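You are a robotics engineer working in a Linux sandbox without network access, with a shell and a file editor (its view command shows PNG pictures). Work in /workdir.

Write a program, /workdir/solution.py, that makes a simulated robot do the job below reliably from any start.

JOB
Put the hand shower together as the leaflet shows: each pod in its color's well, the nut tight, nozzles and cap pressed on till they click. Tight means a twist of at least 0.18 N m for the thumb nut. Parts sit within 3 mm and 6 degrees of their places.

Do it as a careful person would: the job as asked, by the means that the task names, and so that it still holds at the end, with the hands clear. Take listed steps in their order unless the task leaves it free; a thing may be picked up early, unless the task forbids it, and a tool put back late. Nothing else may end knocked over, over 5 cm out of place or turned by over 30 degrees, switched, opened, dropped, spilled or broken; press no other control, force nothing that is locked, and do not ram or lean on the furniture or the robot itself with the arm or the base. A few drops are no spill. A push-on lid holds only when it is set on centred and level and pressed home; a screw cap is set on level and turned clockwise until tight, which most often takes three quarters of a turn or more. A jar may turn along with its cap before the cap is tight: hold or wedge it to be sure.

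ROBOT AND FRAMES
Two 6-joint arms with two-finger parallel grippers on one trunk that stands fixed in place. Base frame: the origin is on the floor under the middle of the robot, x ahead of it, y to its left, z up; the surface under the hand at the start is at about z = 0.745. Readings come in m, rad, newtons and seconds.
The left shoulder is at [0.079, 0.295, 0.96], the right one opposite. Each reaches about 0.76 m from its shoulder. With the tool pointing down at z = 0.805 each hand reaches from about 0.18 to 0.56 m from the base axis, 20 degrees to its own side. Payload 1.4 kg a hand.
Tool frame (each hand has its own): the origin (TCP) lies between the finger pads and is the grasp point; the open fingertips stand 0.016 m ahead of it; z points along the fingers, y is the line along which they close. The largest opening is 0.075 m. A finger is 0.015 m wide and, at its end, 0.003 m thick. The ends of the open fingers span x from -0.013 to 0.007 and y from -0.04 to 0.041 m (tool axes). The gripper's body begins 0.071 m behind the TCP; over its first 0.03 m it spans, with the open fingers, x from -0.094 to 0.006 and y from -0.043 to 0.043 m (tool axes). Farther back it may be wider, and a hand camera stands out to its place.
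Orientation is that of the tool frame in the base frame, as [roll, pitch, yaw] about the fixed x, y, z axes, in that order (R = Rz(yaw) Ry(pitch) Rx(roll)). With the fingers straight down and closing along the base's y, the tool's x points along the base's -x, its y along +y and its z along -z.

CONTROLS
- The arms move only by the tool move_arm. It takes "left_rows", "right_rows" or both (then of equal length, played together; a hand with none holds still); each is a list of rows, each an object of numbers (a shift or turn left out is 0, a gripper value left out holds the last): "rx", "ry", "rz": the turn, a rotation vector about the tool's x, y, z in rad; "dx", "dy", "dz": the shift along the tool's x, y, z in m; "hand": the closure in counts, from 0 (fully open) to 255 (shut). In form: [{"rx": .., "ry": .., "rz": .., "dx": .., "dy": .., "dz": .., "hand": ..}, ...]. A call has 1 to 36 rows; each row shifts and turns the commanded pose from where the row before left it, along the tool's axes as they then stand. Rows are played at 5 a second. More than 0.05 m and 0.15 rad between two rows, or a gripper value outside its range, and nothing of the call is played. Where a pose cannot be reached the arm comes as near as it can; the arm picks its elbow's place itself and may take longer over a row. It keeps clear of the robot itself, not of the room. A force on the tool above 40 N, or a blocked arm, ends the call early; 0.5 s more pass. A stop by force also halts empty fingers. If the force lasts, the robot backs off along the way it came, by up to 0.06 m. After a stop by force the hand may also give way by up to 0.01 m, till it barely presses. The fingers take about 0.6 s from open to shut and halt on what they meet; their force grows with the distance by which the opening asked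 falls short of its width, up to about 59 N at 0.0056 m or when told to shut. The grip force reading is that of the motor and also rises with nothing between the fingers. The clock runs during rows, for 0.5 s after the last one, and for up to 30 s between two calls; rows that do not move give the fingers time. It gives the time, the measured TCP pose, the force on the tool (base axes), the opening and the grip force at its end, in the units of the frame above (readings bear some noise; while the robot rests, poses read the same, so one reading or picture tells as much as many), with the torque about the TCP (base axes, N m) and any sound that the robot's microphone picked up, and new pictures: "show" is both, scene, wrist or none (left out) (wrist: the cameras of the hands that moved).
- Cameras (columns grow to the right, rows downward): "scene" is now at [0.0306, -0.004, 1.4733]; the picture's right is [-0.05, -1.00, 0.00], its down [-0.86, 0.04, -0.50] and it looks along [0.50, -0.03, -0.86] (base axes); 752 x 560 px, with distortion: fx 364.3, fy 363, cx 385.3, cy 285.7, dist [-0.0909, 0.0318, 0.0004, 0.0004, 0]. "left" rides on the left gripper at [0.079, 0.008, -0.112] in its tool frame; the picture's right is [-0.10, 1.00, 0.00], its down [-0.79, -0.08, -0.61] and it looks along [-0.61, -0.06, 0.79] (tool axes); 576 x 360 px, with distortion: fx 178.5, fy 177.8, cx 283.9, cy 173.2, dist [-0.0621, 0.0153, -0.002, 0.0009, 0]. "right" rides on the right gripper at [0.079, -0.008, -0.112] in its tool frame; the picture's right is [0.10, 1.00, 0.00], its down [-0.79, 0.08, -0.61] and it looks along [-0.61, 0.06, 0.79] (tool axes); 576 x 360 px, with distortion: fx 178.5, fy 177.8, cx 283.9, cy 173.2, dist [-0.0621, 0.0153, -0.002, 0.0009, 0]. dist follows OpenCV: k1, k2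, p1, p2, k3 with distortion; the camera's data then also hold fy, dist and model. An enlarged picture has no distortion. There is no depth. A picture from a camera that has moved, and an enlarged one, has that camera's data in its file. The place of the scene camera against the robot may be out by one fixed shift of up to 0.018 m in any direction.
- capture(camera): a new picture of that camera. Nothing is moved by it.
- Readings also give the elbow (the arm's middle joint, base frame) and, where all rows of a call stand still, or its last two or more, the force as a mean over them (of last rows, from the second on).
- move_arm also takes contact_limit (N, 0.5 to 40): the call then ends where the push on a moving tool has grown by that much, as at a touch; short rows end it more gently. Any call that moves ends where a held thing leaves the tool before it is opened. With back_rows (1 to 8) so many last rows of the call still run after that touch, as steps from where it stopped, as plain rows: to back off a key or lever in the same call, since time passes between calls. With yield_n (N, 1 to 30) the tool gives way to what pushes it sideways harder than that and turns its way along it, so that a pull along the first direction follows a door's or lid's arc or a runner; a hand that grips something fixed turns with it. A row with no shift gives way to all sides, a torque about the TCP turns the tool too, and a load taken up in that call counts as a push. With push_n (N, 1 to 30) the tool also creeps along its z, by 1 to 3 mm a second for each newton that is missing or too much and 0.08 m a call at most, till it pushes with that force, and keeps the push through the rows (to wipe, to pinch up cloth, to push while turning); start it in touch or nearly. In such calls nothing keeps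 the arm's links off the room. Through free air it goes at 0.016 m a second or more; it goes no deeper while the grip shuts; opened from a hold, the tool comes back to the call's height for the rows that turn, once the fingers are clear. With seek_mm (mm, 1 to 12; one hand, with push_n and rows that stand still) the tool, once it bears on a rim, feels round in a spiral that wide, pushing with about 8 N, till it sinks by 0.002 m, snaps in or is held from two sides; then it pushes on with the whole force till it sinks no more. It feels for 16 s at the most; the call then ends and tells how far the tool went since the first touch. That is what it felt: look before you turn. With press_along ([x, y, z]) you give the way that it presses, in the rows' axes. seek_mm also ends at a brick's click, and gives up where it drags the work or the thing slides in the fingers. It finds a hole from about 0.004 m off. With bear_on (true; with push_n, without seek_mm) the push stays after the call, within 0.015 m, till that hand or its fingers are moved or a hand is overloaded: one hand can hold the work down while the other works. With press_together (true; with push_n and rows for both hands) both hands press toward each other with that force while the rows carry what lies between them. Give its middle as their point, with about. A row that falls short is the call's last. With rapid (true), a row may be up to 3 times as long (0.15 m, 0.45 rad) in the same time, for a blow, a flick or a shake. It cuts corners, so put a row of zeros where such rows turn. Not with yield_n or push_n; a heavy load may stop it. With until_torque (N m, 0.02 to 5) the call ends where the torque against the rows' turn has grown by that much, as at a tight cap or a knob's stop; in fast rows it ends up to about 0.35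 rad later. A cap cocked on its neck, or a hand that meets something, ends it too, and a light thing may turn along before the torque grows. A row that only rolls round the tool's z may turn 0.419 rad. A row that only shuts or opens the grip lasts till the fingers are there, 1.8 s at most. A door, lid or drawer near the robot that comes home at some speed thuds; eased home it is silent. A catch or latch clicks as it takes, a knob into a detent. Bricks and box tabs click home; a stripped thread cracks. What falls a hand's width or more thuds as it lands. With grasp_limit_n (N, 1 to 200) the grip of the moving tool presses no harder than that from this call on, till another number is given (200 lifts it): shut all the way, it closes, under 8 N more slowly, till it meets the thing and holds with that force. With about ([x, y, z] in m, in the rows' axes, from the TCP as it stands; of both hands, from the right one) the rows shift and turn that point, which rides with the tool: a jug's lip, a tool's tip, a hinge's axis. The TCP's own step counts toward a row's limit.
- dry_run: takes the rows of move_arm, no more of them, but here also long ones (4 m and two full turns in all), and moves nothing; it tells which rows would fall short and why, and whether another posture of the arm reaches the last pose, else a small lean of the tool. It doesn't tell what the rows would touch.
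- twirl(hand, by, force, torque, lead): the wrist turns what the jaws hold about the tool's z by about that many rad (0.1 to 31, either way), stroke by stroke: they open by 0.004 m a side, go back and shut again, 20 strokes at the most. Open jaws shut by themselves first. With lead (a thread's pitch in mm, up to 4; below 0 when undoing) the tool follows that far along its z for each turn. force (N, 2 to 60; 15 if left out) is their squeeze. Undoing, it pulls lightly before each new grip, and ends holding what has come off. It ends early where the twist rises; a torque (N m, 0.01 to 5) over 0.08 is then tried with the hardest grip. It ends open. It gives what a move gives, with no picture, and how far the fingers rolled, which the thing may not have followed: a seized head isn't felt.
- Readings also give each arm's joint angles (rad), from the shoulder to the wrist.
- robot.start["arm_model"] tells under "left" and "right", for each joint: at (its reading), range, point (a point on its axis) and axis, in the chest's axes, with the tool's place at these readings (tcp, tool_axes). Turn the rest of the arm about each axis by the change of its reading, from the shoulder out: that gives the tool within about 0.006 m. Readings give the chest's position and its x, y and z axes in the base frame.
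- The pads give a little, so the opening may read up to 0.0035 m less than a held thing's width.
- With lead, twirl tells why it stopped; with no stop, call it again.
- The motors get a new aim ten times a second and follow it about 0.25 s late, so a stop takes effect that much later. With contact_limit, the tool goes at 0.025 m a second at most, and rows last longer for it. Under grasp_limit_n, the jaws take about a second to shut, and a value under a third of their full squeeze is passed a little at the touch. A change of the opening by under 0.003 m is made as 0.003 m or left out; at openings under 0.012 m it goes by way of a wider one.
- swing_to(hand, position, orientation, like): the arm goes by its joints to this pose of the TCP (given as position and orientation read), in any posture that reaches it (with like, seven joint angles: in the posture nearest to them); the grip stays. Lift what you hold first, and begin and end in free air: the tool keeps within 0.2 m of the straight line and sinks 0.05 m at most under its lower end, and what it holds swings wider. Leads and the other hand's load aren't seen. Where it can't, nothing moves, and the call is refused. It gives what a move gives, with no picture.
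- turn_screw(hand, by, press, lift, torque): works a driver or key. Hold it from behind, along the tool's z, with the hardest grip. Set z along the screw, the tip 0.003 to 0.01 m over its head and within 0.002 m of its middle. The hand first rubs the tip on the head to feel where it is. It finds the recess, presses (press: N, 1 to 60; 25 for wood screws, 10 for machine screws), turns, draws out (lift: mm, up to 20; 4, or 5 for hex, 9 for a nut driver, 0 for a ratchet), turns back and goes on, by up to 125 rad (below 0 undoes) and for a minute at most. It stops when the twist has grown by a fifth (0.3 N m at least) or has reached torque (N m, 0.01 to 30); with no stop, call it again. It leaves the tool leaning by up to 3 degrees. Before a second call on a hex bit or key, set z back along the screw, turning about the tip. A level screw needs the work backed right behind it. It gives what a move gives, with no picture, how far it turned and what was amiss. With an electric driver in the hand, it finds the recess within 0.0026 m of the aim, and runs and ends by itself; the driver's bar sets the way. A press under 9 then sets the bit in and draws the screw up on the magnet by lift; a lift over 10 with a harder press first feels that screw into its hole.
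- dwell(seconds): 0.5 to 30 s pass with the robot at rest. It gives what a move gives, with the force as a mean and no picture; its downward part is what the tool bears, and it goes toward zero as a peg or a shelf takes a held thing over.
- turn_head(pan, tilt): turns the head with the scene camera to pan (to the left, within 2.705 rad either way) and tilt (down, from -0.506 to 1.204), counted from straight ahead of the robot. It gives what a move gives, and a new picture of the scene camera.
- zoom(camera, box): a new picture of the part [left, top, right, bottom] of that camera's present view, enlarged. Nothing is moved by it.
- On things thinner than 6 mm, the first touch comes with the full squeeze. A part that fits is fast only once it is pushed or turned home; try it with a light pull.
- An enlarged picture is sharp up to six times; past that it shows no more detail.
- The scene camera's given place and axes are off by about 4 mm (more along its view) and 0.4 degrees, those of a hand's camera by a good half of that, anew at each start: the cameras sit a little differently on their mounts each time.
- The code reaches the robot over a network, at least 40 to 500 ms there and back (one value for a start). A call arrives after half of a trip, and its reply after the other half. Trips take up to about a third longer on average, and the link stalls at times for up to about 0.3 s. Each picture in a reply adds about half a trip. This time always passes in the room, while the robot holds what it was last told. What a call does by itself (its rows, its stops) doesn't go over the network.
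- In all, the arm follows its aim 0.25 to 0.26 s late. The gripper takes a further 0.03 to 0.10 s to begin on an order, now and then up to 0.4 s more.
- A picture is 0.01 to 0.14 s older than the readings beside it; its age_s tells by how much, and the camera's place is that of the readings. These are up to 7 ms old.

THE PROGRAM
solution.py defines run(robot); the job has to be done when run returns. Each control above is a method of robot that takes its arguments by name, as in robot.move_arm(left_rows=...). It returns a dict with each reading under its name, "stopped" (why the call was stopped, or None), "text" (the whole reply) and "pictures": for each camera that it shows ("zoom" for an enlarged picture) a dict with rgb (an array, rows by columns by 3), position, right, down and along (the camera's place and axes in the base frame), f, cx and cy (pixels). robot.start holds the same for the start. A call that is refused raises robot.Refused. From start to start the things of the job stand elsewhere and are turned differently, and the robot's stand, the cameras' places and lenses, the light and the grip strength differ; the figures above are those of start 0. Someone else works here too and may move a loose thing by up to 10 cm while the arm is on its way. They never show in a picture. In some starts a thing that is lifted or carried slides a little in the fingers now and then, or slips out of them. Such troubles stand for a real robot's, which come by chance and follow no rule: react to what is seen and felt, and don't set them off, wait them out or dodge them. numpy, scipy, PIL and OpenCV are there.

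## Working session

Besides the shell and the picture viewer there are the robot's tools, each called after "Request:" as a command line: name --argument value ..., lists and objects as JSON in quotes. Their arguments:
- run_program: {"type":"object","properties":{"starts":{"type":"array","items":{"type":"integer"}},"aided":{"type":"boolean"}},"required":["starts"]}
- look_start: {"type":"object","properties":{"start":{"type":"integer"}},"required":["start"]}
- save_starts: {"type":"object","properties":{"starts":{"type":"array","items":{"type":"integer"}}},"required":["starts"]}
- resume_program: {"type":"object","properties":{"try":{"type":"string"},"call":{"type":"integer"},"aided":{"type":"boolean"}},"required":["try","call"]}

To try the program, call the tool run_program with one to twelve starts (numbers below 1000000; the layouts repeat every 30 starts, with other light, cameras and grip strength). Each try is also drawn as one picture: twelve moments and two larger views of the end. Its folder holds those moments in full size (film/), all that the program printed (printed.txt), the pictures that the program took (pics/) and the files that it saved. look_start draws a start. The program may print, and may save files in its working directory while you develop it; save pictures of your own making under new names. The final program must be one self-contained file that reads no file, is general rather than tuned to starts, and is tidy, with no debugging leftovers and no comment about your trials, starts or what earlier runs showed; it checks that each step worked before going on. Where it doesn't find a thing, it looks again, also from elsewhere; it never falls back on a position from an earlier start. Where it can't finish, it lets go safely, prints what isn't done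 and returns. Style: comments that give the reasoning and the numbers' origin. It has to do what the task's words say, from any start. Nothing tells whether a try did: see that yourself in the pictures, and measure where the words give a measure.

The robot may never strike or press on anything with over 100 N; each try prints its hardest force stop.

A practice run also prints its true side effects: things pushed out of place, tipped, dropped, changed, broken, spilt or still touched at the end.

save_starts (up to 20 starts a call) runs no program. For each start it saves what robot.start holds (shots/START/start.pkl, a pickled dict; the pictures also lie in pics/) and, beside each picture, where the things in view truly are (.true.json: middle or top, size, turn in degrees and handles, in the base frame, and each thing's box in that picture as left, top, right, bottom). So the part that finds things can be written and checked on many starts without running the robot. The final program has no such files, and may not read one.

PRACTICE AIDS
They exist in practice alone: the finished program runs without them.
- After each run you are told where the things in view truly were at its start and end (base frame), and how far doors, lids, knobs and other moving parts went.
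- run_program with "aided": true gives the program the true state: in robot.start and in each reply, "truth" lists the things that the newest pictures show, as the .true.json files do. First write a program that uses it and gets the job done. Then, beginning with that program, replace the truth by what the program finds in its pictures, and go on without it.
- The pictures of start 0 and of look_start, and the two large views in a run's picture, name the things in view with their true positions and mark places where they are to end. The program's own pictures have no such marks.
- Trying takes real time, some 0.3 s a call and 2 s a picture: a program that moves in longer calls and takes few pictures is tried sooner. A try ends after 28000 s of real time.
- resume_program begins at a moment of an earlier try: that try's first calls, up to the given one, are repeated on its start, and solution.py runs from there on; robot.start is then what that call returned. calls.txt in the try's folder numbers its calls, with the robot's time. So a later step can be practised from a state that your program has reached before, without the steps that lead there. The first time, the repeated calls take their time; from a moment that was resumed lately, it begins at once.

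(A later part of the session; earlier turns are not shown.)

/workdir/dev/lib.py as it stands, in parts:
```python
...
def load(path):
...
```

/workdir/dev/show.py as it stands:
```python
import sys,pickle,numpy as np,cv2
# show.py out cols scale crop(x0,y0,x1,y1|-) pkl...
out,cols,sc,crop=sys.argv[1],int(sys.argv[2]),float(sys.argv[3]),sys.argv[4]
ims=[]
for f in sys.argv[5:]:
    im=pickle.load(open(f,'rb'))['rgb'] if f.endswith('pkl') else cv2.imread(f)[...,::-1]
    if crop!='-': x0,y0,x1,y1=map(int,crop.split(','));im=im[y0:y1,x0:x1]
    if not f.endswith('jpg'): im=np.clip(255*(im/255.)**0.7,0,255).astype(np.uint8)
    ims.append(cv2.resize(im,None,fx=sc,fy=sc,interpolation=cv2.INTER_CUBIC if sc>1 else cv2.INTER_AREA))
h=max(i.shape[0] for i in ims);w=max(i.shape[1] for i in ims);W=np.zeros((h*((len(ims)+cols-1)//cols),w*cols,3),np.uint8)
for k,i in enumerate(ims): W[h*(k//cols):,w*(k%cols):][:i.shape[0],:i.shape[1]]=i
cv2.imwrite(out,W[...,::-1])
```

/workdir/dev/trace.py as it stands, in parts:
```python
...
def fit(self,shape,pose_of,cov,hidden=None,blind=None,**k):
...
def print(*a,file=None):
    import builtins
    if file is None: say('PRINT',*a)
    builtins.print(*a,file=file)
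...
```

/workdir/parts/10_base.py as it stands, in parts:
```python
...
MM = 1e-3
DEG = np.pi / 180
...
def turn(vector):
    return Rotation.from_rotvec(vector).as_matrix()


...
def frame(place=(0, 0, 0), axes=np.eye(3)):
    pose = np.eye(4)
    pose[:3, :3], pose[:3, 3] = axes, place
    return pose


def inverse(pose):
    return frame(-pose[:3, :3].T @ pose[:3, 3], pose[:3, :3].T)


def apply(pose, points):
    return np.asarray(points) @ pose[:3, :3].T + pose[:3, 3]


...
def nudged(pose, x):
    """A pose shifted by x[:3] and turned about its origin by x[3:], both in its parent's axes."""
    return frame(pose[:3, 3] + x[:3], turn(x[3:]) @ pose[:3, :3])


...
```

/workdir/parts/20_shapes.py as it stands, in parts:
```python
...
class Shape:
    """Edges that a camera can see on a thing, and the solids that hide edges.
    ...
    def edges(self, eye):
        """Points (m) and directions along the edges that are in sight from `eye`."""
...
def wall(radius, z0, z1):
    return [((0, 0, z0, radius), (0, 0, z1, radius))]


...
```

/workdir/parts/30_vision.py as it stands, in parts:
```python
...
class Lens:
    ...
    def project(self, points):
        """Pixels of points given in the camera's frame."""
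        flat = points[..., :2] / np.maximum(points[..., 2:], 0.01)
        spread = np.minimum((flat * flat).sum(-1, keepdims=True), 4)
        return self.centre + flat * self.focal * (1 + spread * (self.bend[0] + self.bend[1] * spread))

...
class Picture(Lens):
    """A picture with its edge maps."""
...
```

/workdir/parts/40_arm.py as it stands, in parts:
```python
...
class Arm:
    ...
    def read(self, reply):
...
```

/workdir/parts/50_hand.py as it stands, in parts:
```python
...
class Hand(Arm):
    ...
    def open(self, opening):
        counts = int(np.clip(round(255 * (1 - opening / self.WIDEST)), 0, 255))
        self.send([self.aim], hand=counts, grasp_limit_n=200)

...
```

```bash
cd /workdir && cat runs/026_start42/log.txt | cut -c1-220 | head -150; ls runs/026_start42/fit | head -80
```

```text
  1   440  survey
  8   441   find  14 spreader plate@[414.8 471.3] spacer ring@[575.7 229.0] rotor@[426.0 300.8] face plate@[ 631.6 -366.5] body@[411.7 -26.2] orange pod@[641.2 111.3] black pod@[484.6 405.2] cap@[ 553.8 -360.4] nozzle@[4
  8   441  CHECKPOINT survey 
  8   441  PRINT RIGHT white filter pod 180
  8   441  ferry white pod@[517.4 406.6] (left,right)
  8   441   take left white pod@[517.4 406.6] (-0.2975,0,1)
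  8   441    approach left white pod@[517.4 406.6] [518.3 406.3  28.5]
 10   456     travel left to [518.3 406.3  57.5] tcp[519.7 407.2  59.8] F[-2.3 -0.7  0.0] Mz 0.00 w 27.8
 12   457      busyness 26.0 0.00
 12   457     recognise True 180 180
 12   457     measure white pod q0.77 dx [ 0.5 -2.5  0.0 -0.2  1.2  1.2  0.3 -0.4  0.0] at [517.9 404.1] 180.0 err [ 5.3  3.8 -2.7 -1.6  2.5  0.6]
 12   457    !! approach Tipped('the white pod lies 180 degrees from upright')
 12   457   !! take Tipped('the white pod lies 180 degrees from upright')
 12   457  !! ferry Tipped('the white pod lies 180 degrees from upright')
 12   457  PRINT Seen: the white pod lies 180 degrees from upright.
 12   457  ferry white pod@[517.9 404.1]/180 (left,right)
 12   457   take left white pod@[517.9 404.1]/180 (-3.185,0.925,1)
 12   457    approach left white pod@[517.9 404.1]/180 [510.5 404.4  19.8]
 13   465     travel left to [472.1 406.1  48.8] tcp[468.1 401.4  42.4] F[ 0.8  0.9 -2.4] Mz -0.01 w 41.8
 15   466     recognise False 180 180
 15   466     measure white pod q0.25 dx [ 2.4 -0.6  0.0 -3.5  0.9  3.0 -0.5 -0.5  0.3] at [517.9 404.1] 180.0 err [ 5.3  3.8 -2.7 -1.6  2.5  0.6]
 15   466    !! approach Trouble('the white pod is not where it was')
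 15   466   !! take Trouble('the white pod is not where it was')
 15   466  !! ferry Trouble('the white pod is not where it was')
 15   466  PRINT Trouble: the white pod is not where it was.
 15   466  withdraw
 18   475   move to [469.0 401.1 120.1] tcp[471.6 401.0 125.8] F[ 0.2 -0.3 -0.2] Mz -0.02 w 50.8
 18   475  survey
 26   480   find  14 spreader plate@[414.8 471.3] spacer ring@[575.7 229.0] rotor@[426.0 300.8] face plate@[ 631.6 -366.5] body@[411.7 -26.2] orange pod@[641.2 111.3] black pod@[484.6 405.2] cap@[ 553.8 -360.4] nozzle@[4
 26   480  ferry white pod@[517.4 406.6] (left,right)
 26   480   take left white pod@[517.4 406.6] (-0.3001,0,1)
 26   480    approach left white pod@[517.4 406.6] [518.3 406.3  28.5]
 28   494     travel left to [518.3 406.3  57.5] tcp[518.5 406.4  58.6] F[-3.4 -0.3  0.0] Mz 0.02 w 50.8
 30   495      busyness 26.0 0.00
 30   495     recognise True 180 180
 30   495     measure white pod q0.75 dx [ 0.1 -0.6 -0.0 -0.3  2.2  0.3  0.2 -0.2  0.0] at [517.5 405.9] 180.0 err [ 5.0  6.0 -2.4 -1.5  2.3  0.6]
 30   495    !! approach Tipped('the white pod lies 180 degrees from upright')
 30   495   !! take Tipped('the white pod lies 180 degrees from upright')
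 30   495  !! ferry Tipped('the white pod lies 180 degrees from upright')
 30   495  PRINT Seen: the white pod lies 180 degrees from upright.
 30   495  ferry white pod@[517.5 405.9]/180 (left,right)
 30   495   take left white pod@[517.5 405.9]/180 (-3.186,0.925,1)
 30   495    approach left white pod@[517.5 405.9]/180 [510.1 406.3  19.8]
 31   503     travel left to [471.6 408.0  48.8] tcp[468.2 405.9  42.8] F[ 0.0 -0.6 -1.4] Mz 0.01 w 41.8
 33   504     recognise False 180 180
 33   504     measure white pod q0.28 dx [ 2.4 -0.5  0.0 -4.6  0.9  3.1 -0.7 -0.2  0.3] at [517.5 405.9] 180.0 err [ 5.0  6.0 -2.4 -1.5  2.3  0.6]
 33   504    !! approach Trouble('the white pod is not where it was')
 33   504   !! take Trouble('the white pod is not where it was')
 33   504  !! ferry Trouble('the white pod is not where it was')
 33   504  PRINT Trouble: the white pod is not where it was.
 33   504  withdraw
 36   513   move to [468.5 406.1 120.1] tcp[470.2 406.4 124.8] F[-1.2 -1.2 -0.1] Mz 0.00 w 50.8
 36   513  survey
 44   518   find  14 spreader plate@[414.8 471.3] spacer ring@[575.7 229.0] rotor@[426.0 300.8] face plate@[ 631.6 -366.5] body@[411.7 -26.2] orange pod@[641.2 111.3] black pod@[484.6 405.2] cap@[ 553.8 -360.4] nozzle@[4
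 44   518  ferry white pod@[517.4 406.6] (left,right)
 44   518   take left white pod@[517.4 406.6] (-0.3048,0,1)
 44   518    approach left white pod@[517.4 406.6] [518.3 406.3  28.5]
 46   532     travel left to [518.3 406.3  57.5] tcp[518.6 406.5  58.4] F[-0.1  0.1  0.5] Mz 0.02 w 50.8
 48   532      busyness 26.0 0.00
 48   532     recognise True 180 180
 48   532     measure white pod q0.77 dx [-0.0 -0.1 -0.0  0.1  0.5 -0.3 -0.1  0.1  0.0] at [517.3 406.4] 180.0 err [ 5.1  6.5 -2.6 -1.6  2.4  0.6]
 48   532    !! approach Tipped('the white pod lies 180 degrees from upright')
 48   532   !! take Tipped('the white pod lies 180 degrees from upright')
 48   532  !! ferry Tipped('the white pod lies 180 degrees from upright')
 48   532  PRINT Seen: the white pod lies 180 degrees from upright.
 48   532  ferry white pod@[517.3 406.4]/180 (left,right)
 48   532   take left white pod@[517.3 406.4]/180 (-3.186,0.925,1)
 48   532    approach left white pod@[517.3 406.4]/180 [510.0 406.8  19.8]
 49   541     travel left to [471.5 408.5  48.8] tcp[466.6 405.1  42.9] F[-0.2  0.3 -1.3] Mz 0.01 w 41.8
 51   542     recognise False 180 180
 51   542     measure white pod q0.27 dx [ 2.3 -0.4  0.0 -4.6  0.8  3.1 -0.6 -0.5  0.2] at [517.3 406.4] 180.0 err [ 5.1  6.5 -2.6 -1.6  2.4  0.6]
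 51   542    !! approach Trouble('the white pod is not where it was')
 51   542   !! take Trouble('the white pod is not where it was')
 51   542  !! ferry Trouble('the white pod is not where it was')
 51   542  PRINT Trouble: the white pod is not where it was.
 51   542  withdraw
 54   551   move to [467.0 405.4 120.1] tcp[469.4 405.5 125.8] F[-0.7 -0.2  0.6] Mz 0.04 w 50.8
 54   551  survey
 62   556   find  14 spreader plate@[414.8 471.3] spacer ring@[575.7 229.0] rotor@[426.0 300.8] face plate@[ 631.6 -366.5] body@[411.7 -26.2] orange pod@[641.2 111.3] black pod@[484.6 405.2] cap@[ 553.8 -360.4] nozzle@[4
 62   556  ferry white pod@[517.4 406.6] (left,right)
 62   556   take left white pod@[517.4 406.6] (-0.3058,0,1)
 62   556    approach left white pod@[517.4 406.6] [518.3 406.3  28.5]
 64   570     travel left to [518.3 406.3  57.5] tcp[518.4 405.3  59.0] F[-4.0 -0.9 -1.3] Mz 0.00 w 50.8
 66   572      busyness 26.0 0.00
 66   572     recognise True 180 180
 66   572     measure white pod q0.76 dx [ 0.1  0.1 -0.0 -0.2 -0.3  0.2 -0.0 -0.1  0.0] at [517.4 406.6] 180.0 err [ 4.9  6.1 -2.4 -1.6  2.3  0.6]
 66   572    !! approach Tipped('the white pod lies 180 degrees from upright')
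 66   572   !! take Tipped('the white pod lies 180 degrees from upright')
 66   572  !! ferry Tipped('the white pod lies 180 degrees from upright')
 66   572  PRINT Seen: the white pod lies 180 degrees from upright.
 66   572  ferry white pod@[517.4 406.6]/180 (left,right)
 66   572   take left white pod@[517.4 406.6]/180 (-3.185,0.925,1)
 66   572    approach left white pod@[517.4 406.6]/180 [510.0 407.0  19.8]
 67   580     travel left to [471.6 408.6  48.8] tcp[467.2 404.5  41.9] F[-0.1  0.3 -1.8] Mz 0.02 w 41.8
 69   581     recognise False 180 180
 69   581     measure white pod q0.26 dx [ 2.2 -0.5  0.0 -4.3  1.0  2.8 -0.5 -0.4  0.5] at [517.4 406.6] 180.0 err [ 4.9  6.1 -2.4 -1.6  2.3  0.6]
 69   581    !! approach Trouble('the white pod is not where it was')
 69   581   !! take Trouble('the white pod is not where it was')
 69   581  !! ferry Trouble('the white pod is not where it was')
 69   581  PRINT Trouble: the white pod is not where it was.
 69   581  withdraw
 72   590   move to [467.8 403.8 120.1] tcp[470.7 404.9 125.7] F[-1.6  0.0  0.1] Mz 0.01 w 50.8
 72   590  survey
 80   595   find  14 spreader plate@[414.8 471.3] spacer ring@[575.7 229.0] rotor@[426.0 300.8] face plate@[ 631.6 -366.5] body@[411.7 -26.2] orange pod@[641.2 111.3] black pod@[484.6 405.2] cap@[ 553.8 -360.4] nozzle@[4
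 80   595  ferry white pod@[517.4 406.6] (left,right)
 80   595   take left white pod@[517.4 406.6] (-0.3052,0,1)
 80   595    approach left white pod@[517.4 406.6] [518.3 406.3  28.5]
 82   610     travel left to [518.3 406.3  57.5] tcp[518.5 406.2  57.8] F[-0.7  0.0 -0.7] Mz 0.04 w 50.8
 84   611      busyness 26.0 0.00
 84   611     recognise True 180 180
 84   611     measure white pod q0.78 dx [-0.0 -0.0 -0.0  0.0  0.2 -0.3 -0.0  0.0 -0.0] at [517.4 406.5] 180.0 err [ 4.9  6.3 -2.7 -1.7  2.3  0.6]
 84   611    !! approach Tipped('the white pod lies 180 degrees from upright')
 84   611   !! take Tipped('the white pod lies 180 degrees from upright')
 84   611  !! ferry Tipped('the white pod lies 180 degrees from upright')
 84   611  PRINT Seen: the white pod lies 180 degrees from upright.
 84   611  ferry white pod@[517.4 406.5]/180 (left,right)
 84   611   take left white pod@[517.4 406.5]/180 (-3.185,0.925,1)
 84   611    approach left white pod@[517.4 406.5]/180 [510.0 406.8  19.8]
 85   619     travel left to [471.5 408.5  48.8] tcp[468.8 406.0  43.9] F[ 0.4 -0.5 -1.1] Mz 0.02 w 41.8
 87   620     recognise False 180 180
 87   620     measure white pod q0.29 dx [-0.0 -0.3 -0.0 -0.1  0.5  3.5 -0.4 -0.6  0.4] at [517.4 406.5] 180.0 err [ 4.9  6.3 -2.7 -1.7  2.3  0.6]
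 87   620    !! approach Trouble('the white pod is not where it was')
 87   620   !! take Trouble('the white pod is not where it was')
 87   620  !! ferry Trouble('the white pod is not where it was')
 87   620  PRINT Trouble: the white pod is not where it was.
 87   620  PRINT hopeless
 87   620  withdraw
 90   630   move to [469.3 406.0 120.1] tcp[472.0 405.8 124.0] F[-0.1 -0.4  1.1] Mz 0.01 w 50.8
 90   630  PRINT RIGHT orange filter pod 180
 90   630  ferry orange pod@[641.2 111.3] (left,right)
 90   630   take left orange pod@[641.2 111.3] (-0.3263,0.6981,1)
 90   630    approach left orange pod@[641.2 111.3] [632.5 114.2  25.5]
 91   633     travel left to [609.5 122.0  54.5] tcp[610.9 123.0  55.1] F[-1.9  0.6 -0.2] Mz 0.02 w 50.8
 93   634      busyness 26.0 0.45
 93   634     recognise False 0 0
 93   634     measure orange pod q0.77 dx [-0.6  0.5  0.0  2.5 -2.1  6.6  1.3 -1.9 -0.5] at [640.6 111.8] 0.0 err [ 7.4  4.2  3.9 -0.4  0.4  0.0]
 94   637    move to [631.9 114.8  25.5] tcp[632.7 117.1  27.0] F[-1.3  0.8 -0.4] Mz -0.01 w 41.8
 95   637    measure orange pod q0.58 dx [ 0.3  0.2  0.0 -0.8 -0.7  0.1  0.4 -0.0 -0.1] at [640.9 112.1] 0.0 err [ 6.6  3.5  4.0 -0.0  0.4 -0.0]
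 96   639    shut tcp[632.0 116.0  26.4] F[ 1.3 -0.7 -0.2] Mz 0.00 w 26.8
 97   641    move to [632.0 116.0  71.4] tcp[631.3 117.2  71.0] foot[640.4 114.3  44.6] lean 0.2 F[-0.9 -0.1 -0.4] Mz 0.02 w 26.8
 98   641    feel q0.79 dx [ 0.1  0.1 -0.3 -0.0 -0.2  0.1] grip [ 9.5  0.1 26.2]
 98   641   put left T[470.0 160.0]/0
 99   644    travel left to [461.1 162.8  76.3] tcp[459.7 164.7  78.1] foot[468.4 162.0  51.7] lean 0.4 F[ 0.1 -0.6  0.4] Mz 0.02 w 26.6
100   644    feel q0.86 dx [ 2.1  0.1  1.9 -0.1  1.3  0.5] grip [12.0  0.3 27.9]
101   646    move to [461.3 162.7  36.9] tcp[456.2 164.3  31.2] foot[464.2 161.7   2.0] lean 1.6 F[ 0.1 -0.2  1.6] Mz -0.03 w 26.6
102   647    move to [461.3 162.7  23.9] tcp[464.1 162.1  27.0] foot[473.1 159.3  -1.9] lean 0.6 F[-0.2  0.0  3.7] Mz 0.02 w 26.6
105   651    move to [464.8 162.4  56.6] tcp[467.5 162.2  60.7] F[-0.1  0.1  0.8] Mz -0.01 w 35.5
106   651    measure orange pod q0.77 dx [ 0.3  0.5  0.0 -0.5 -0.9  0.5 -0.6 -0.4 -0.1] at [473.3 159.8] -0.1 err [ 6.1  2.6  4.5 -0.6  0.0 -0.1]
106   651  CHECKPOINT step 
106   651  PRINT RIGHT spray nozzle 61
012.jpg
012.pkl
015.jpg
015.pkl
030.jpg
030.pkl
033.jpg
033.pkl
048.jpg
048.pkl
051.jpg
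051.pkl
066.jpg
066.pkl
069.jpg
069.pkl
084.jpg
084.pkl
087.jpg
087.pkl
093.jpg
093.pkl
095.jpg
095.pkl
098.jpg
098.pkl
100.jpg
100.pkl
106.jpg
106.pkl
111.jpg
111.pkl
114.jpg
114.pkl
116.jpg
116.pkl
119.jpg
119.pkl
123.jpg
123.pkl
125.jpg
125.pkl
131.jpg
131.pkl
146.jpg
146.pkl
149.jpg
149.pkl
151.jpg
151.pkl
157.jpg
157.pkl
173.jpg
173.pkl
176.jpg
176.pkl
178.jpg
178.pkl
185.jpg
185.pkl
201.jpg
201.pkl
204.jpg
204.pkl
207.jpg
207.pkl
209.jpg
209.pkl
215.jpg
215.pkl
218.jpg
218.pkl
234.jpg
234.pkl
237.jpg
237.pkl
240.jpg
240.pkl
242.jpg
242.pkl
```

```bash
cd /workdir && grep -n "busyness\|RIGHT\|recognise" runs/026_start42/log.txt | tail -40; d=runs/026_start42/fit; ./py dev/show.py v/a.png 3 1 - $d/012.jpg $d/015.jpg $d/093.jpg $d/111.jpg $d/114.jpg $d/116.jpg
```

```text
4:  8   441  PRINT RIGHT white filter pod 180
9: 12   457      busyness 26.0 0.00
10: 12   457     recognise True 180 180
20: 15   466     recognise False 180 180
34: 30   495      busyness 26.0 0.00
35: 30   495     recognise True 180 180
45: 33   504     recognise False 180 180
59: 48   532      busyness 26.0 0.00
60: 48   532     recognise True 180 180
70: 51   542     recognise False 180 180
84: 66   572      busyness 26.0 0.00
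85: 66   572     recognise True 180 180
95: 69   581     recognise False 180 180
109: 84   611      busyness 26.0 0.00
110: 84   611     recognise True 180 180
120: 87   620     recognise False 180 180
129: 90   630  PRINT RIGHT orange filter pod 180
134: 93   634      busyness 26.0 0.45
135: 93   634     recognise False 0 0
150:106   651  PRINT RIGHT spray nozzle 61
155:111   666     recognise True 61 300
165:114   681     recognise False 61 302
194:146   752     recognise False 0 -0
216:173   826     recognise False 92 193
239:201   887     recognise True 180 0
249:204   920     recognise False 180 -0
263:218   960     recognise False 180 -0
277:234  1001     recognise True 180 0
287:237  1033     recognise False 180 0
301:251  1073     recognise False 180 -0
322:271  1128     recognise False 180 180
348:296  1184     recognise False 180 0
368:315  1230     recognise False 180 -180
395:346  1284     recognise False 0 -0
413:362  1308  PRINT RIGHT center cap 180
418:365  1313     recognise False 0 -0
```

View /workdir/v/a.png

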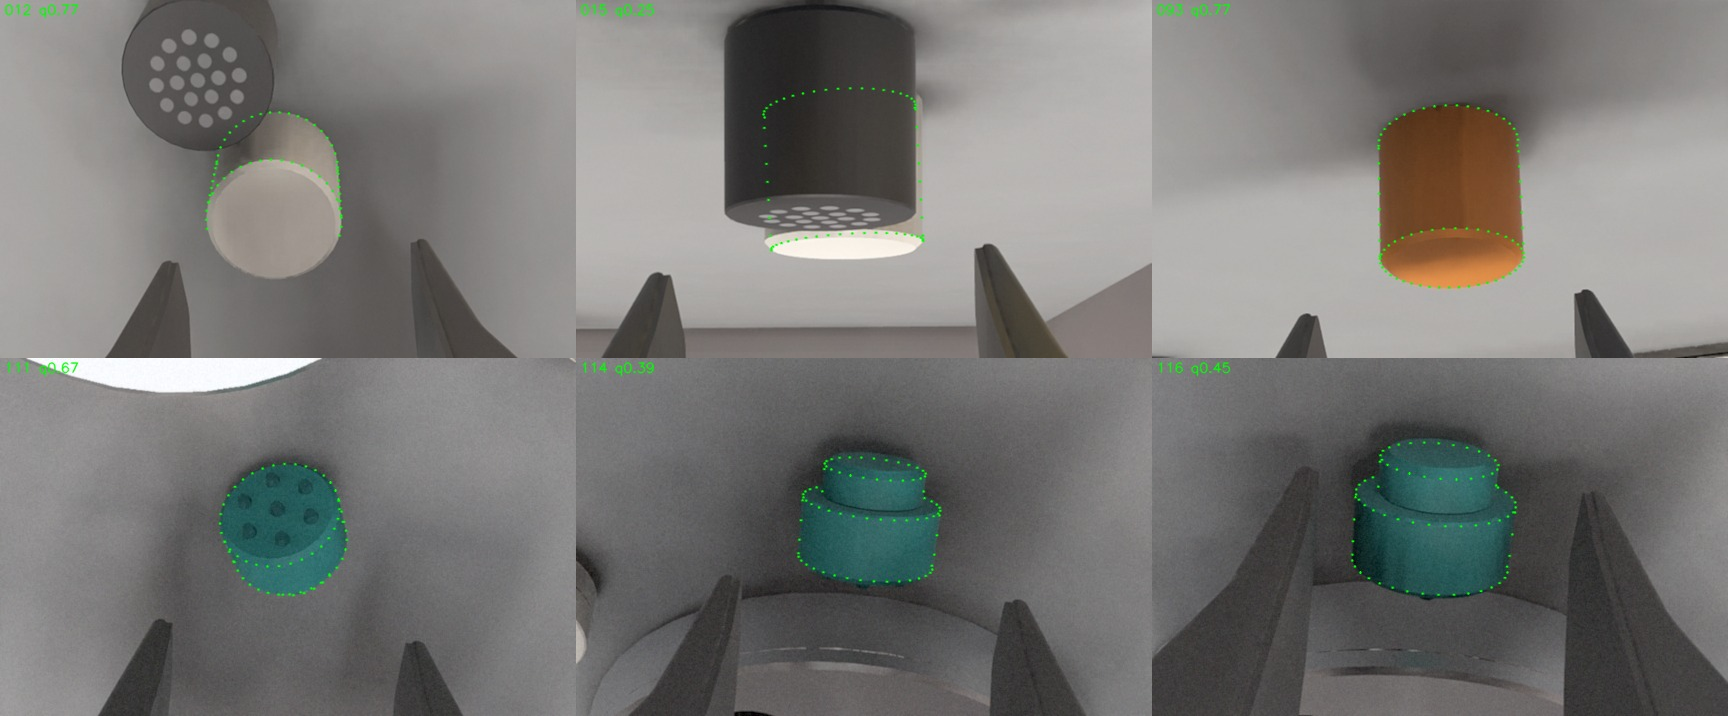

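```bash
cd /workdir && sed -n '150,200p;410,440p' runs/026_start42/log.txt | cut -c1-200; d=runs/026_start42/fit; ls $d | tail -12;  ./py dev/show.py v/a.png 3 1 - $d/119.jpg $d/123.jpg $d/125.jpg $d/131.jpg $d/365.jpg $d/367.jpg
```

```text
106   651  PRINT RIGHT spray nozzle 61
106   651  ferry nozzle@[ 578.7 -297.2] (left,right)
106   651   take right nozzle@[ 578.7 -297.2] (1.83,0,1)
106   651    approach right nozzle@[ 578.7 -297.2] [ 578.4 -296.2   24.5]
109   666     travel right to [ 578.4 -296.2   57.5] tcp[ 578.8 -295.6   58.8] F[-2.2 -0.7  0.3] Mz -0.03 w 30.1
111   666     recognise True 61 300
111   666     measure nozzle q0.67 dx [ 3.4 -5.3  1.6 -0.9  1.8  2.1  0.1  0.1 -1.0] at [ 582.0 -302.5] 301.6 err [ 7.6  5.8  0.1 -0.4 -1.3 -2.0]
111   666    !! approach Tipped('the nozzle lies 61 degrees from upright')
111   666   !! take Tipped('the nozzle lies 61 degrees from upright')
111   666  !! ferry Tipped('the nozzle lies 61 degrees from upright')
111   666  PRINT Seen: the nozzle lies 61 degrees from upright.
111   666  ferry nozzle@[ 582.0 -302.5]/61 (left,right)
111   666   take right nozzle@[ 582.0 -302.5]/61 (0,0.2793,1)
111   666    approach right nozzle@[ 582.0 -302.5]/61 [ 581.1 -300.9   21.9]
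112   680     travel right to [ 576.1 -292.9   54.9] tcp[ 576.2 -291.1   53.7] F[ 2.6  0.6 -0.5] Mz -0.02 w 36.2
114   681     recognise False 61 302
114   681     measure nozzle q0.39 dx [ 0.3  2.6 -0.6 -0.1 -0.7 -1.8  0.0  0.0 -0.0] at [ 582.3 -299.9] 301.0 err [ 7.5  5.1 -1.7 -0.4 -1.3 -2.0]
115   688    move to [ 581.4 -298.3   21.9] tcp[ 581.5 -296.3   23.2] F[-2.9 -0.7  0.8] Mz -0.01 w 36.2
116   688    measure nozzle q0.45 dx [ 0.1  0.5  0.0 -0.1 -0.5 -0.3 -0.1 -0.1 -0.0] at [ 582.5 -299.3] 301.0 err [ 7.4  4.6 -2.0 -0.5 -1.3 -2.0]
117   692    inch [-1.0 -1.8] tcp[ 581.1 -297.5   24.0] F[-2.8 -0.7 -1.2] Mz 0.02 w 36.2
118   694    move to [ 581.5 -299.2   21.0] tcp[ 582.7 -298.3   22.2] F[-1.4 -0.1 -0.7] Mz -0.02 w 36.2
119   694    measure nozzle q0.45 dx [ 0.1 -0.0 -0.1 -0.0  0.0 -0.0 -0.0 -0.0 -0.0] at [ 582.6 -299.4] 300.9 err [ 7.3  4.6 -2.0 -0.5 -1.4 -2.0]
120   698    inch [-2.1 -0.4] tcp[ 580.6 -298.2   21.9] F[-2.8  0.3 -0.2] Mz 0.03 w 36.2
121   699    shut tcp[ 580.5 -298.0   22.1] F[-0.1  0.2 -0.4] Mz -0.03 w 19.8
122   701    move to [ 580.5 -298.0   67.1] tcp[ 579.5 -297.6   66.6] foot[ 576.0 -291.9   51.6] lean 61.1 F[ 2.1  0.0 -0.8] Mz 0.01 w 19.8
123   701    feel q0.22 dx [ 0.2  1.1 -0.8  0.0  0.2  0.2] grip [10.0  0.1 12.5]
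123   701   put right T[ 500.0 -305.0]/61
124   709    travel right to [ 499.3 -307.5   71.7] tcp[ 500.0 -307.0   72.0] foot[ 498.5 -313.2   57.3] lean 61.1 F[-0.8  0.2 -0.6] Mz 0.01 w 19.8
125   709    feel q0.20 dx [ 1.7 -0.0 -2.4  0.0 -1.0  0.6] grip [ 8.6  0.5 13.8]
126   712    move to [ 498.5 -312.2   31.2] tcp[ 494.8 -313.2   30.7] foot[ 493.8 -314.8   14.5] lean 61.7 F[0.8 0.3 0.5] Mz -0.01 w 19.8
127   714    move to [ 498.5 -312.2   18.2] tcp[ 498.8 -312.5   18.3] foot[ 498.1 -314.0    2.1] lean 61.1 F[0.6 0.9 1.7] Mz -0.03 w 19.8
130   717    move to [ 499.1 -312.3   51.7] tcp[ 500.0 -312.5   54.4] F[0.8 0.2 0.1] Mz -0.01 w 28.8
131   717    measure nozzle q0.22 dx [ 0.2  0.0  0.9 -0.4 -0.0 -1.0  0.0 -0.1  0.0] at [ 500.3 -305.4] 75.4 err [ 7.3  4.6 -2.0 -0.5 -1.4 -2.0]
131   717   !! put Trouble('the nozzle is not where it was')
131   717  !! ferry Trouble('the nozzle is not where it was')
131   717  PRINT Trouble: the nozzle is not where it was.
131   717  withdraw
134   722   move to [ 499.9 -312.7  122.1] tcp[ 498.6 -312.3  124.1] F[ 0.6  0.7 -0.5] Mz 0.01 w 37.8
134   722  survey
142   729   find  14 spreader plate@[414.8 471.3] spacer ring@[575.7 229.0] rotor@[426.0 300.8] face plate@[ 631.6 -366.5] body@[411.7 -26.2] orange pod@[474.0 159.4] black pod@[484.6 405.2] cap@[ 553
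142   729  ferry nozzle@[751.1 -39.2] (left,right)
142   729   drag nozzle@[751.1 -39.2]
142   729    approach right nozzle@[751.1 -39.2] [743.6 -35.1  24.9]
144   750     travel right to [690.0 -55.2  57.9] tcp[689.6 -57.3  59.3] F[-0.3  0.5  0.0] Mz -0.01 w 37.8
146   752     recognise False 0 -0
146   752     measure nozzle q0.79 dx [ 0.1 -1.6  0.0 -0.6  4.7  5.3  0.5 -1.1  1.1] at [751.1 -40.8] -0.0 err [ 6.8  9.3  3.3  0.0 -2.5 -1.0]
148   756    move to [745.2 -35.9  31.9] tcp[745.3 -32.4  37.9] F[-1.4 -0.6  1.3] Mz 0.04 w 0.0
149   756    measure nozzle q0.77 dx [ 0.1 -0.3  0.0 -0.3  1.7 -0.7  0.1 -0.1  0.0] at [751.2 -41.1] 0.0 err [ 6.5 11.0  2.6  0.1 -2.6 -0.9]
150   760    move to [745.3 -38.6  27.9] tcp[744.2 -36.2  32.4] F[-2.4 -1.0  1.2] Mz 0.01 w 0.0
151   760    measure nozzle q0.72 dx [-0.1 -0.0  0.0  0.1  0.1 -0.2 -0.0  0.0 -0.0] at [751.2 -41.1] 0.0 err [ 6.5 11.1  2.4  0.1 -2.6 -0.9]
152   762    dip 0.008689 [ 1.0  0.0 15.5] tcp[744.7 -36.0  30.8] F[-4.5 -2.1  1.9] Mz 0.01 w 0.0
361  1308    move to [ 487.9 -137.8   59.7] tcp[ 490.8 -137.4   62.4] F[-1.7 -1.6 -0.6] Mz 0.01 w 28.8
362  1308    measure nozzle q0.84 dx [ 0.7  0.3 -0.0 -0.2 -0.1 -1.1 -0.0 -0.1 -0.0] at [ 487.2 -138.8] -60.0 err [-0.2  6.1  1.8 -0.9 -1.4 -0.7]
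362  1308  CHECKPOINT step 
362  1308  PRINT RIGHT center cap 180
362  1308  ferry cap@[ 553.8 -360.4] (left,right)
362  1308   take right cap@[ 553.8 -360.4] (-0.1337,0.1396,1)
362  1308    approach right cap@[ 553.8 -360.4] [ 552.7 -360.2   19.5]
363  1312     travel right to [ 547.4 -359.5   57.5] tcp[ 545.8 -359.8   56.0] F[ 0.0 -0.7 -1.6] Mz 0.02 w 28.8
365  1313     recognise False 0 -0
365  1313     measure cap q0.38 dx [-5.9  4.3 -0.0  1.0 -0.8 -0.1 -0.1  0.0 -0.5] at [ 547.9 -356.0] -0.0 err [ 0.8  5.3  1.7 -1.1 -1.3 -1.2]
366  1318    move to [ 546.8 -355.9   19.5] tcp[ 546.8 -356.6   20.6] F[-2.5  1.0 -0.1] Mz 0.00 w 38.9
367  1318    measure cap q0.34 dx [-0.4 -0.8 -0.0  0.4  0.6 -1.9 -0.1  0.0  0.3] at [ 547.5 -356.9] -0.0 err [ 1.2  5.9 -0.3 -1.1 -1.3 -0.9]
368  1320    shut tcp[ 548.4 -355.7   20.1] F[-2.4  0.3 -0.2] Mz 0.02 w 23.6
369  1322    move to [ 548.4 -355.7   65.1] tcp[ 547.8 -355.1   63.9] foot[ 546.9 -355.1   43.8] lean 0.5 F[-2.0  1.2 -0.4] Mz -0.02 w 23.6
370  1322    feel q0.66 dx [ 0.7  0.3 -6.4 -0.0  0.6  0.1] grip [ 4.4  0.3 13.3]
370  1322   put right T[ 470.0 -395.0]/0
371  1324    travel right to [ 472.1 -396.1   63.9] tcp[ 472.0 -395.9   63.8] foot[ 469.9 -394.7   49.9] lean 0.1 F[-1.4  0.2 -0.5] Mz 0.03 w 23.6
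372  1324    feel q0.66 dx [ 0.4 -0.0 -0.7 -0.1  0.2  0.1] grip [ 4.8  0.3 12.7]
373  1326    move to [ 472.5 -396.3   21.3] tcp[ 471.4 -396.2   21.8] foot[ 468.8 -394.9    8.5] lean 0.2 F[-0.9 -0.5  0.4] Mz -0.01 w 23.6
374  1328    move to [ 472.5 -396.3    8.3] tcp[ 470.2 -395.5   17.2] foot[ 467.6 -394.2    4.0] lean 0.5 F[-2.4  1.2  6.2] Mz 0.01 w 23.6
377  1332    move to [ 470.0 -395.8   56.4] tcp[ 471.1 -395.1   56.9] F[ 1.6 -1.3 -0.6] Mz 0.01 w 32.5
378  1332    measure cap q0.79 dx [-0.2  0.6 -0.0  0.3 -0.8 -4.7  0.8  0.2 -0.0] at [ 467.5 -393.6] -15.0 err [ 1.5  5.1 -4.9 -0.3 -1.2 -1.0]
378  1332  CHECKPOINT step 
380  1337  PRINT [('white filter pod', 180), ('orange filter pod', 180), ('spray nozzle', 93), ('spray nozzle', 180), ('center cap', 180)]
378.jpg
378.pkl
view008.jpg
view026.jpg
view044.jpg
view062.jpg
view080.jpg
view142.jpg
view168.jpg
view196.jpg
view229.jpg
view342.jpg
```

View /workdir/v/a.png

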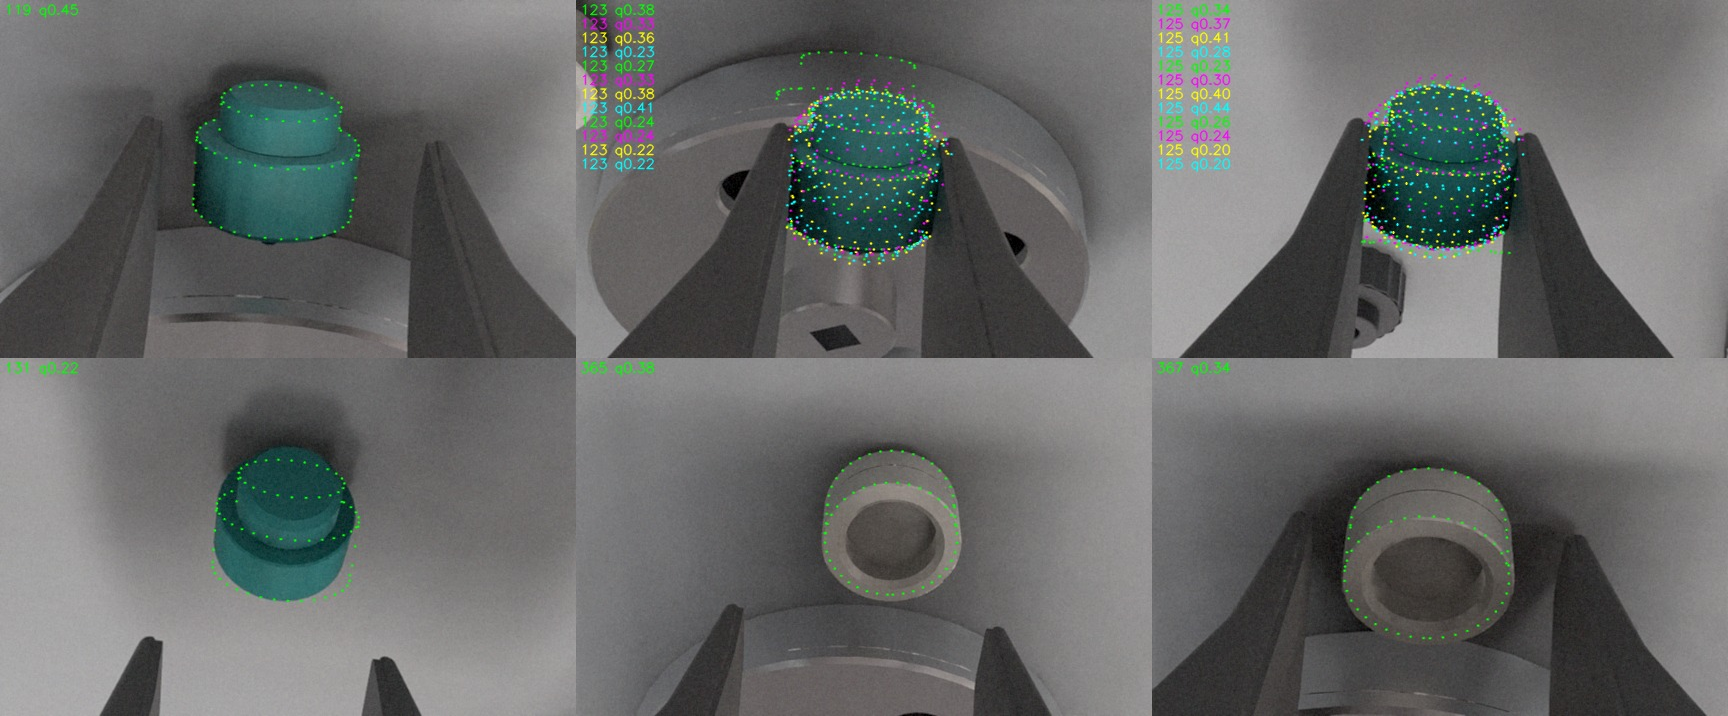

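```bash
cd /workdir && cat dev/g4.py; cat dev/lib.py; d=runs/026_start42/fit; ./py dev/show.py v/a.png 3 2 150,40,440,300 $d/114.pkl $d/119.pkl $d/131.pkl $d/111.pkl $d/365.pkl $d/367.pkl
```

```text
exec(open('/workdir/dev/lib.py').read())
def pic(d): return Picture(dict(rgb=d['rgb'],position=(0,0,0),right=(1,0,0),down=(0,1,0),along=(0,0,1),f=d['f'][0],fy=d['f'][1],cx=d['c'][0],cy=d['c'][1]))
import collections
R=collections.defaultdict(list)
for f,k,q in pickle.load(open('dev/approaches.pkl','rb')):
    if q>0.4 and ('pod' in k or k=='cap'):
        d=pickle.load(open(f,'rb'));T=d['rec'][-1]['T'];p=pic(d);e=inverse(T)[:3,3]
        z=26 if 'pod' in k else 11.5
        R[k].append((round(p.busyness(T,10,z),2),round((e[2]-z*MM)/norm(e),2)))
for k,v in R.items(): print(k,[tuple(map(float,x)) for x in sorted(v)])
for s in (42,59,55):
    d=pickle.load(open(f'/workdir/runs/025_start{s}/survey.pkl','rb'));ov=Overview(d['tiles'])
    K={'white':PODS[0],'black':PODS[1],'orange':PODS[2],'nozzle':SPRAY,'nut':THUMB,'cap':COVER}
    for t in d['truth']:
        for w,k in K.items():
            if w in t['name'] and t['tilt']:
                c=ov.rounds(*k.shape.rim(),400);dist=np.linalg.norm(c-t['centre'][:2],axis=1)
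                print(s,t['name'],t['tilt'],[(int(i),round(dist[i]*1e3),bool(ov.has_colour(inverse(ov.pose)@standing(c[i]),k))) for i in np.flatnonzero(dist<0.025)])
import glob,pickle,sys,json
exec(''.join(open(f).read() for f in sorted(glob.glob('/workdir/parts/*.py'))))
np.set_printoptions(precision=3,suppress=True,linewidth=200)
say=lambda *a:None;handstate=lambda h:''
_src=open('/workdir/dev/trace.py').read()
exec(_src[_src.index('_KINDS='):_src.index('def checkpoint')])
def load(path):
    d=pickle.load(open(path,'rb'))
    class R:
        start=d['start']
        class Refused(Exception): pass
    job=Job(R);memo={h.side:h for h in job.hands}
    for k,e in d['job'].items():
        v=_dec(e,memo)
        if k=='table': vars(job.table).update(vars(v))
        else: setattr(job,k,v)
    for h,hd in zip(job.hands,d['hands']): vars(h).update({k:_dec(e,memo) for k,e in hd.items()})
    return job
```

View /workdir/v/a.png

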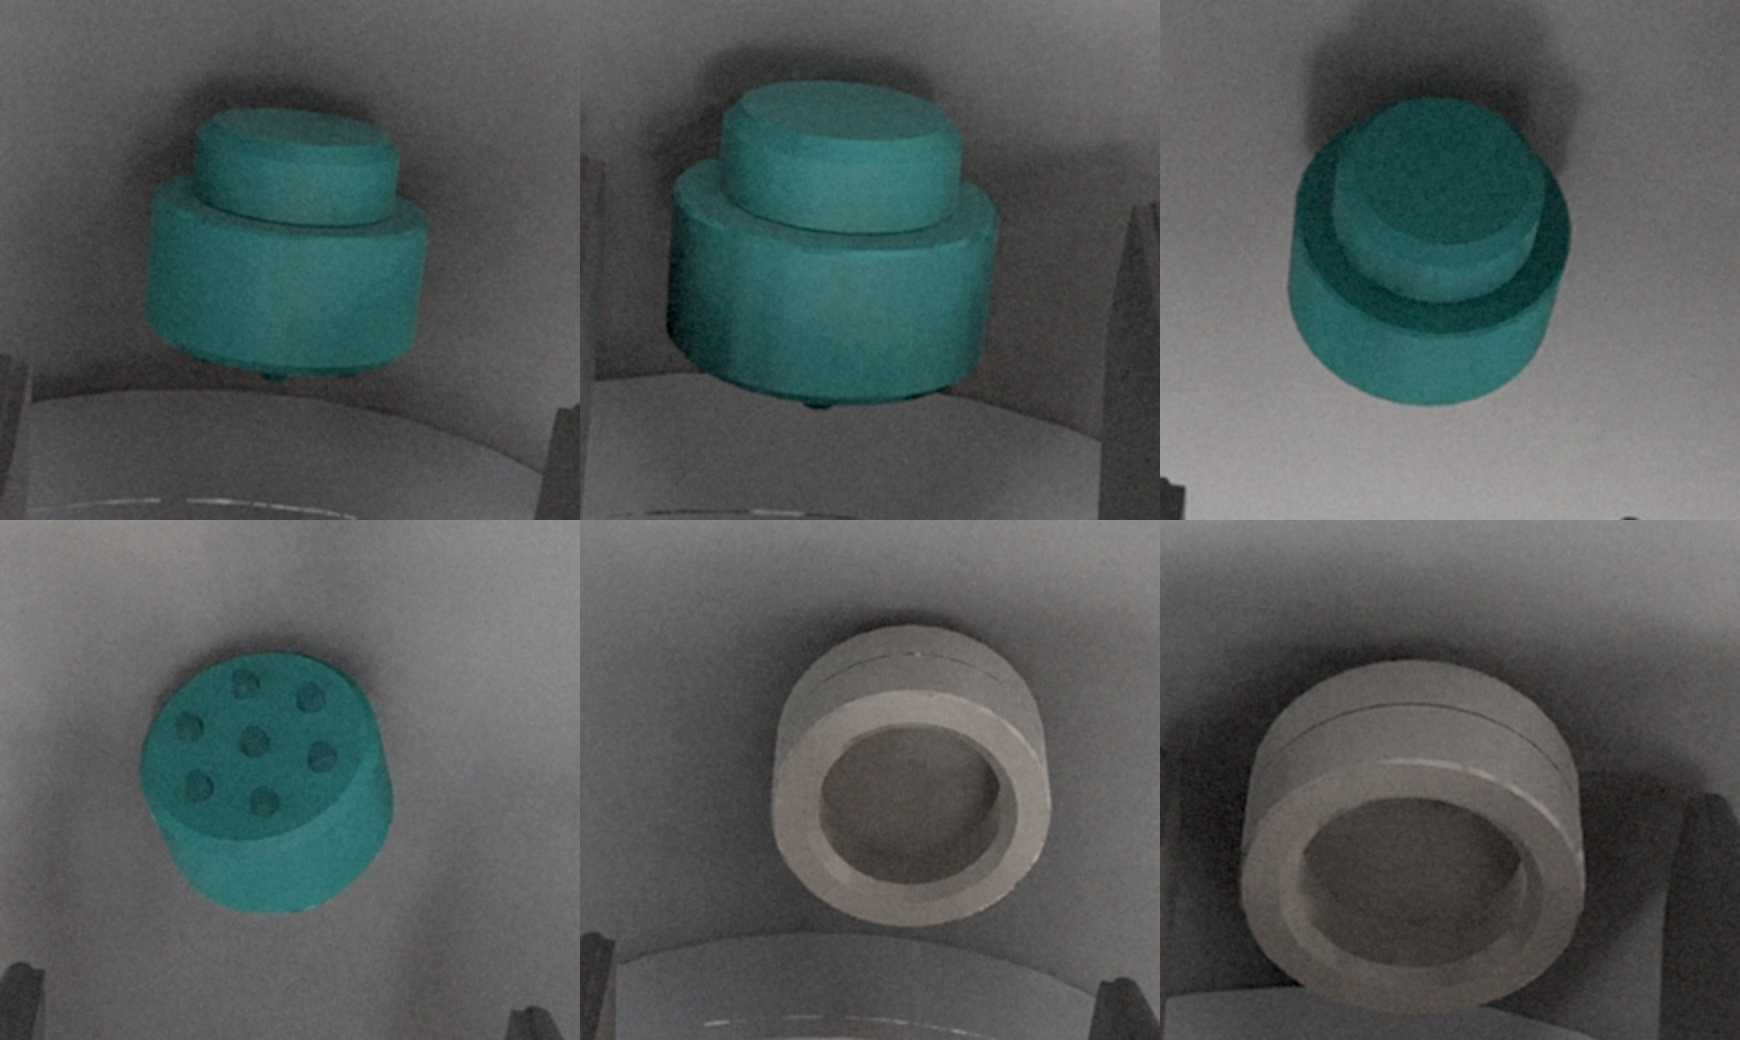

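```bash
cd /workdir && cat > dev/h1.py <<'E'
exec(open('/workdir/dev/lib.py').read())
from scipy.optimize import minimize
def pic(d): return Picture(dict(rgb=d['rgb'],position=(0,0,0),right=(1,0,0),down=(0,1,0),along=(0,0,1),f=d['f'][0],fy=d['f'][1],cx=d['c'][0],cy=d['c'][1]))
A=pickle.load(open('dev/approaches.pkl','rb'))
def draw(p,shape,T,name):
    im=cv2.resize(np.clip(255*(p.rgb/255.)**0.6,0,255).astype(np.uint8),None,fx=2,fy=2,interpolation=cv2.INTER_CUBIC)
    P,D=shape.edges(inverse(T)[:3,3])
    for u in p.project(apply(T,P))*2+.5: cv2.circle(im,tuple(int(round(a*16)) for a in u),14,(255,0,0),-1,cv2.LINE_AA,4)
    c=(p.project(apply(T,[0,0,.007]))*2).astype(int);x=np.clip(c[0]-250,0,im.shape[1]-500);y=np.clip(c[1]-230,0,im.shape[0]-460)
    return im[y:y+460,x:x+500,::-1]
def free(p,shape,T,s=1,starts=1):
    def pose_of(x): return T@nudged(frame((0,0,.008)),x)@frame((0,0,-.008))
    return p.fit(shape,pose_of,np.diag([2*MM*s]*3+[4*DEG*s]*2+[1e-4])**2,starts=starts)
def optimise(make,p0,items,out,it=150):
    for _ in range(2):
        for i,(p,T) in enumerate(items):
            c=[free(p,make(p0),T@nudged(frame((0,0,.008)),np.r_[0,0,0,a*DEG,b*DEG,0])@frame((0,0,-.008)),starts=2) for a in (-12,0,12) for b in (-24,-12,0,12,24)]
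            items[i]=p,max(c,key=lambda m:m.quality).pose
        f=lambda v:-np.mean([free(p,make(v),T,.5).quality for p,T in items])
        r=minimize(f,p0,method='Nelder-Mead',options=dict(maxfev=it,initial_simplex=np.vstack([p0,p0+0.5*np.eye(len(p0))])));p0=r.x;print(p0,r.fun)
    ms=[free(p,make(p0),T,.5) for p,T in items];print([round(m.quality,2) for m in ms])
    ims=[draw(p,make(p0),m.pose,'') for (p,_),m in zip(items,ms)][:8]
    cv2.imwrite(out,np.vstack([np.hstack(ims[:4]),np.hstack(ims[4:8])]))
def item(f,i=0): d=pickle.load(open(f,'rb'));return pic(d),d['rec'][i]['T']
d='runs/026_start42/fit/'
if sys.argv[1]=='n':
    def make(v):
        r0,r1,c,h1,h2,r3,h3=v
        return Shape(tubes=[(0,0,0,11,h1,h2),(0,0,0,r1,c,h3),(0,0,0,r0,0,h3),(0,0,0,r3,h1,h3)],circles=[(0,0,11,h2),(0,0,11,h1),(0,0,r0,0),(0,0,r1,h1),(0,0,r1,c),(0,0,r3,h3)],rods=wall(11,h1,h2)+wall(r1,c,h1))
    items=[item(d+n+'.pkl') for n in ('114','119','131','111','116')]+[item(f,-1) for f,k,q in A if k=='nozzle' and q>.5][::9][:4]
    optimise(make,np.array([6.8,8,1.2,6,15,9.5,16.]),items,'v/n.png')
else:
    def make(v):
        h,r1,r2,c=v
        return Shape(tubes=[(0,0,0,12.5,0,h),(0,0,0,7,0,14.5)],circles=[(0,0,12.5,h),(0,0,12.5,0),(0,0,r1,0)],rods=wall(12.5,0,h))
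    flip=frame((0,0,.0115),turn((np.pi,0,0)))
    items=[(p,T@flip) for p,T in [item(d+n+'.pkl') for n in ('365','367','370','372','378')]]+[item(f,-1) for f,k,q in A if k=='cap' and q>.5][::3][:4]
    optimise(make,np.array([11.5,9,7.7,1.]),items,'v/c.png',80)
E
(time ./py dev/h1.py n) > v/n.txt 2>&1 & (time ./py dev/h1.py c) > v/c.txt 2>&1; wait; cat v/n.txt v/c.txt
```

```text
[ 6.972  8.096  0.779  5.618 15.509  9.993 16.55 ] -0.6277315672032221
[ 6.953  8.066  0.814  5.675 15.566  9.995 16.605] -0.6334035242304421
[np.float64(0.41), np.float64(0.42), np.float64(0.63), np.float64(0.68), np.float64(0.42), np.float64(0.74), np.float64(0.79), np.float64(0.78), np.float64(0.83)]

real	0m56.819s
user	0m55.689s
sys	0m0.556s
[11.453  9.611  7.944  0.801] -0.638185699630913
[11.462  9.609  8.059  1.037] -0.6389914727070735
[np.float64(0.69), np.float64(0.58), np.float64(0.59), np.float64(0.57), np.float64(0.68), np.float64(0.64), np.float64(0.71)]
Traceback (most recent call last):
  File "/workdir/dev/h1.py", line 38, in <module>
    optimise(make,np.array([11.5,9,7.7,1.]),items,'v/c.png',80)
    ~~~~~~~~^^^^^^^^^^^^^^^^^^^^^^^^^^^^^^^^^^^^^^^^^^^^^^^^^^^
  File "/workdir/dev/h1.py", line 23, in optimise
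    cv2.imwrite(out,np.vstack([np.hstack(ims[:4]),np.hstack(ims[4:8])]))
                    ~~~~~~~~~^^^^^^^^^^^^^^^^^^^^^^^^^^^^^^^^^^^^^^^^^^
ValueError: all the input array dimensions except for the concatenation axis must match exactly, but along dimension 1, the array at index 0 has size 2000 and the array at index 1 has size 1500

real	0m25.773s
user	0m25.424s
sys	0m0.099s
```

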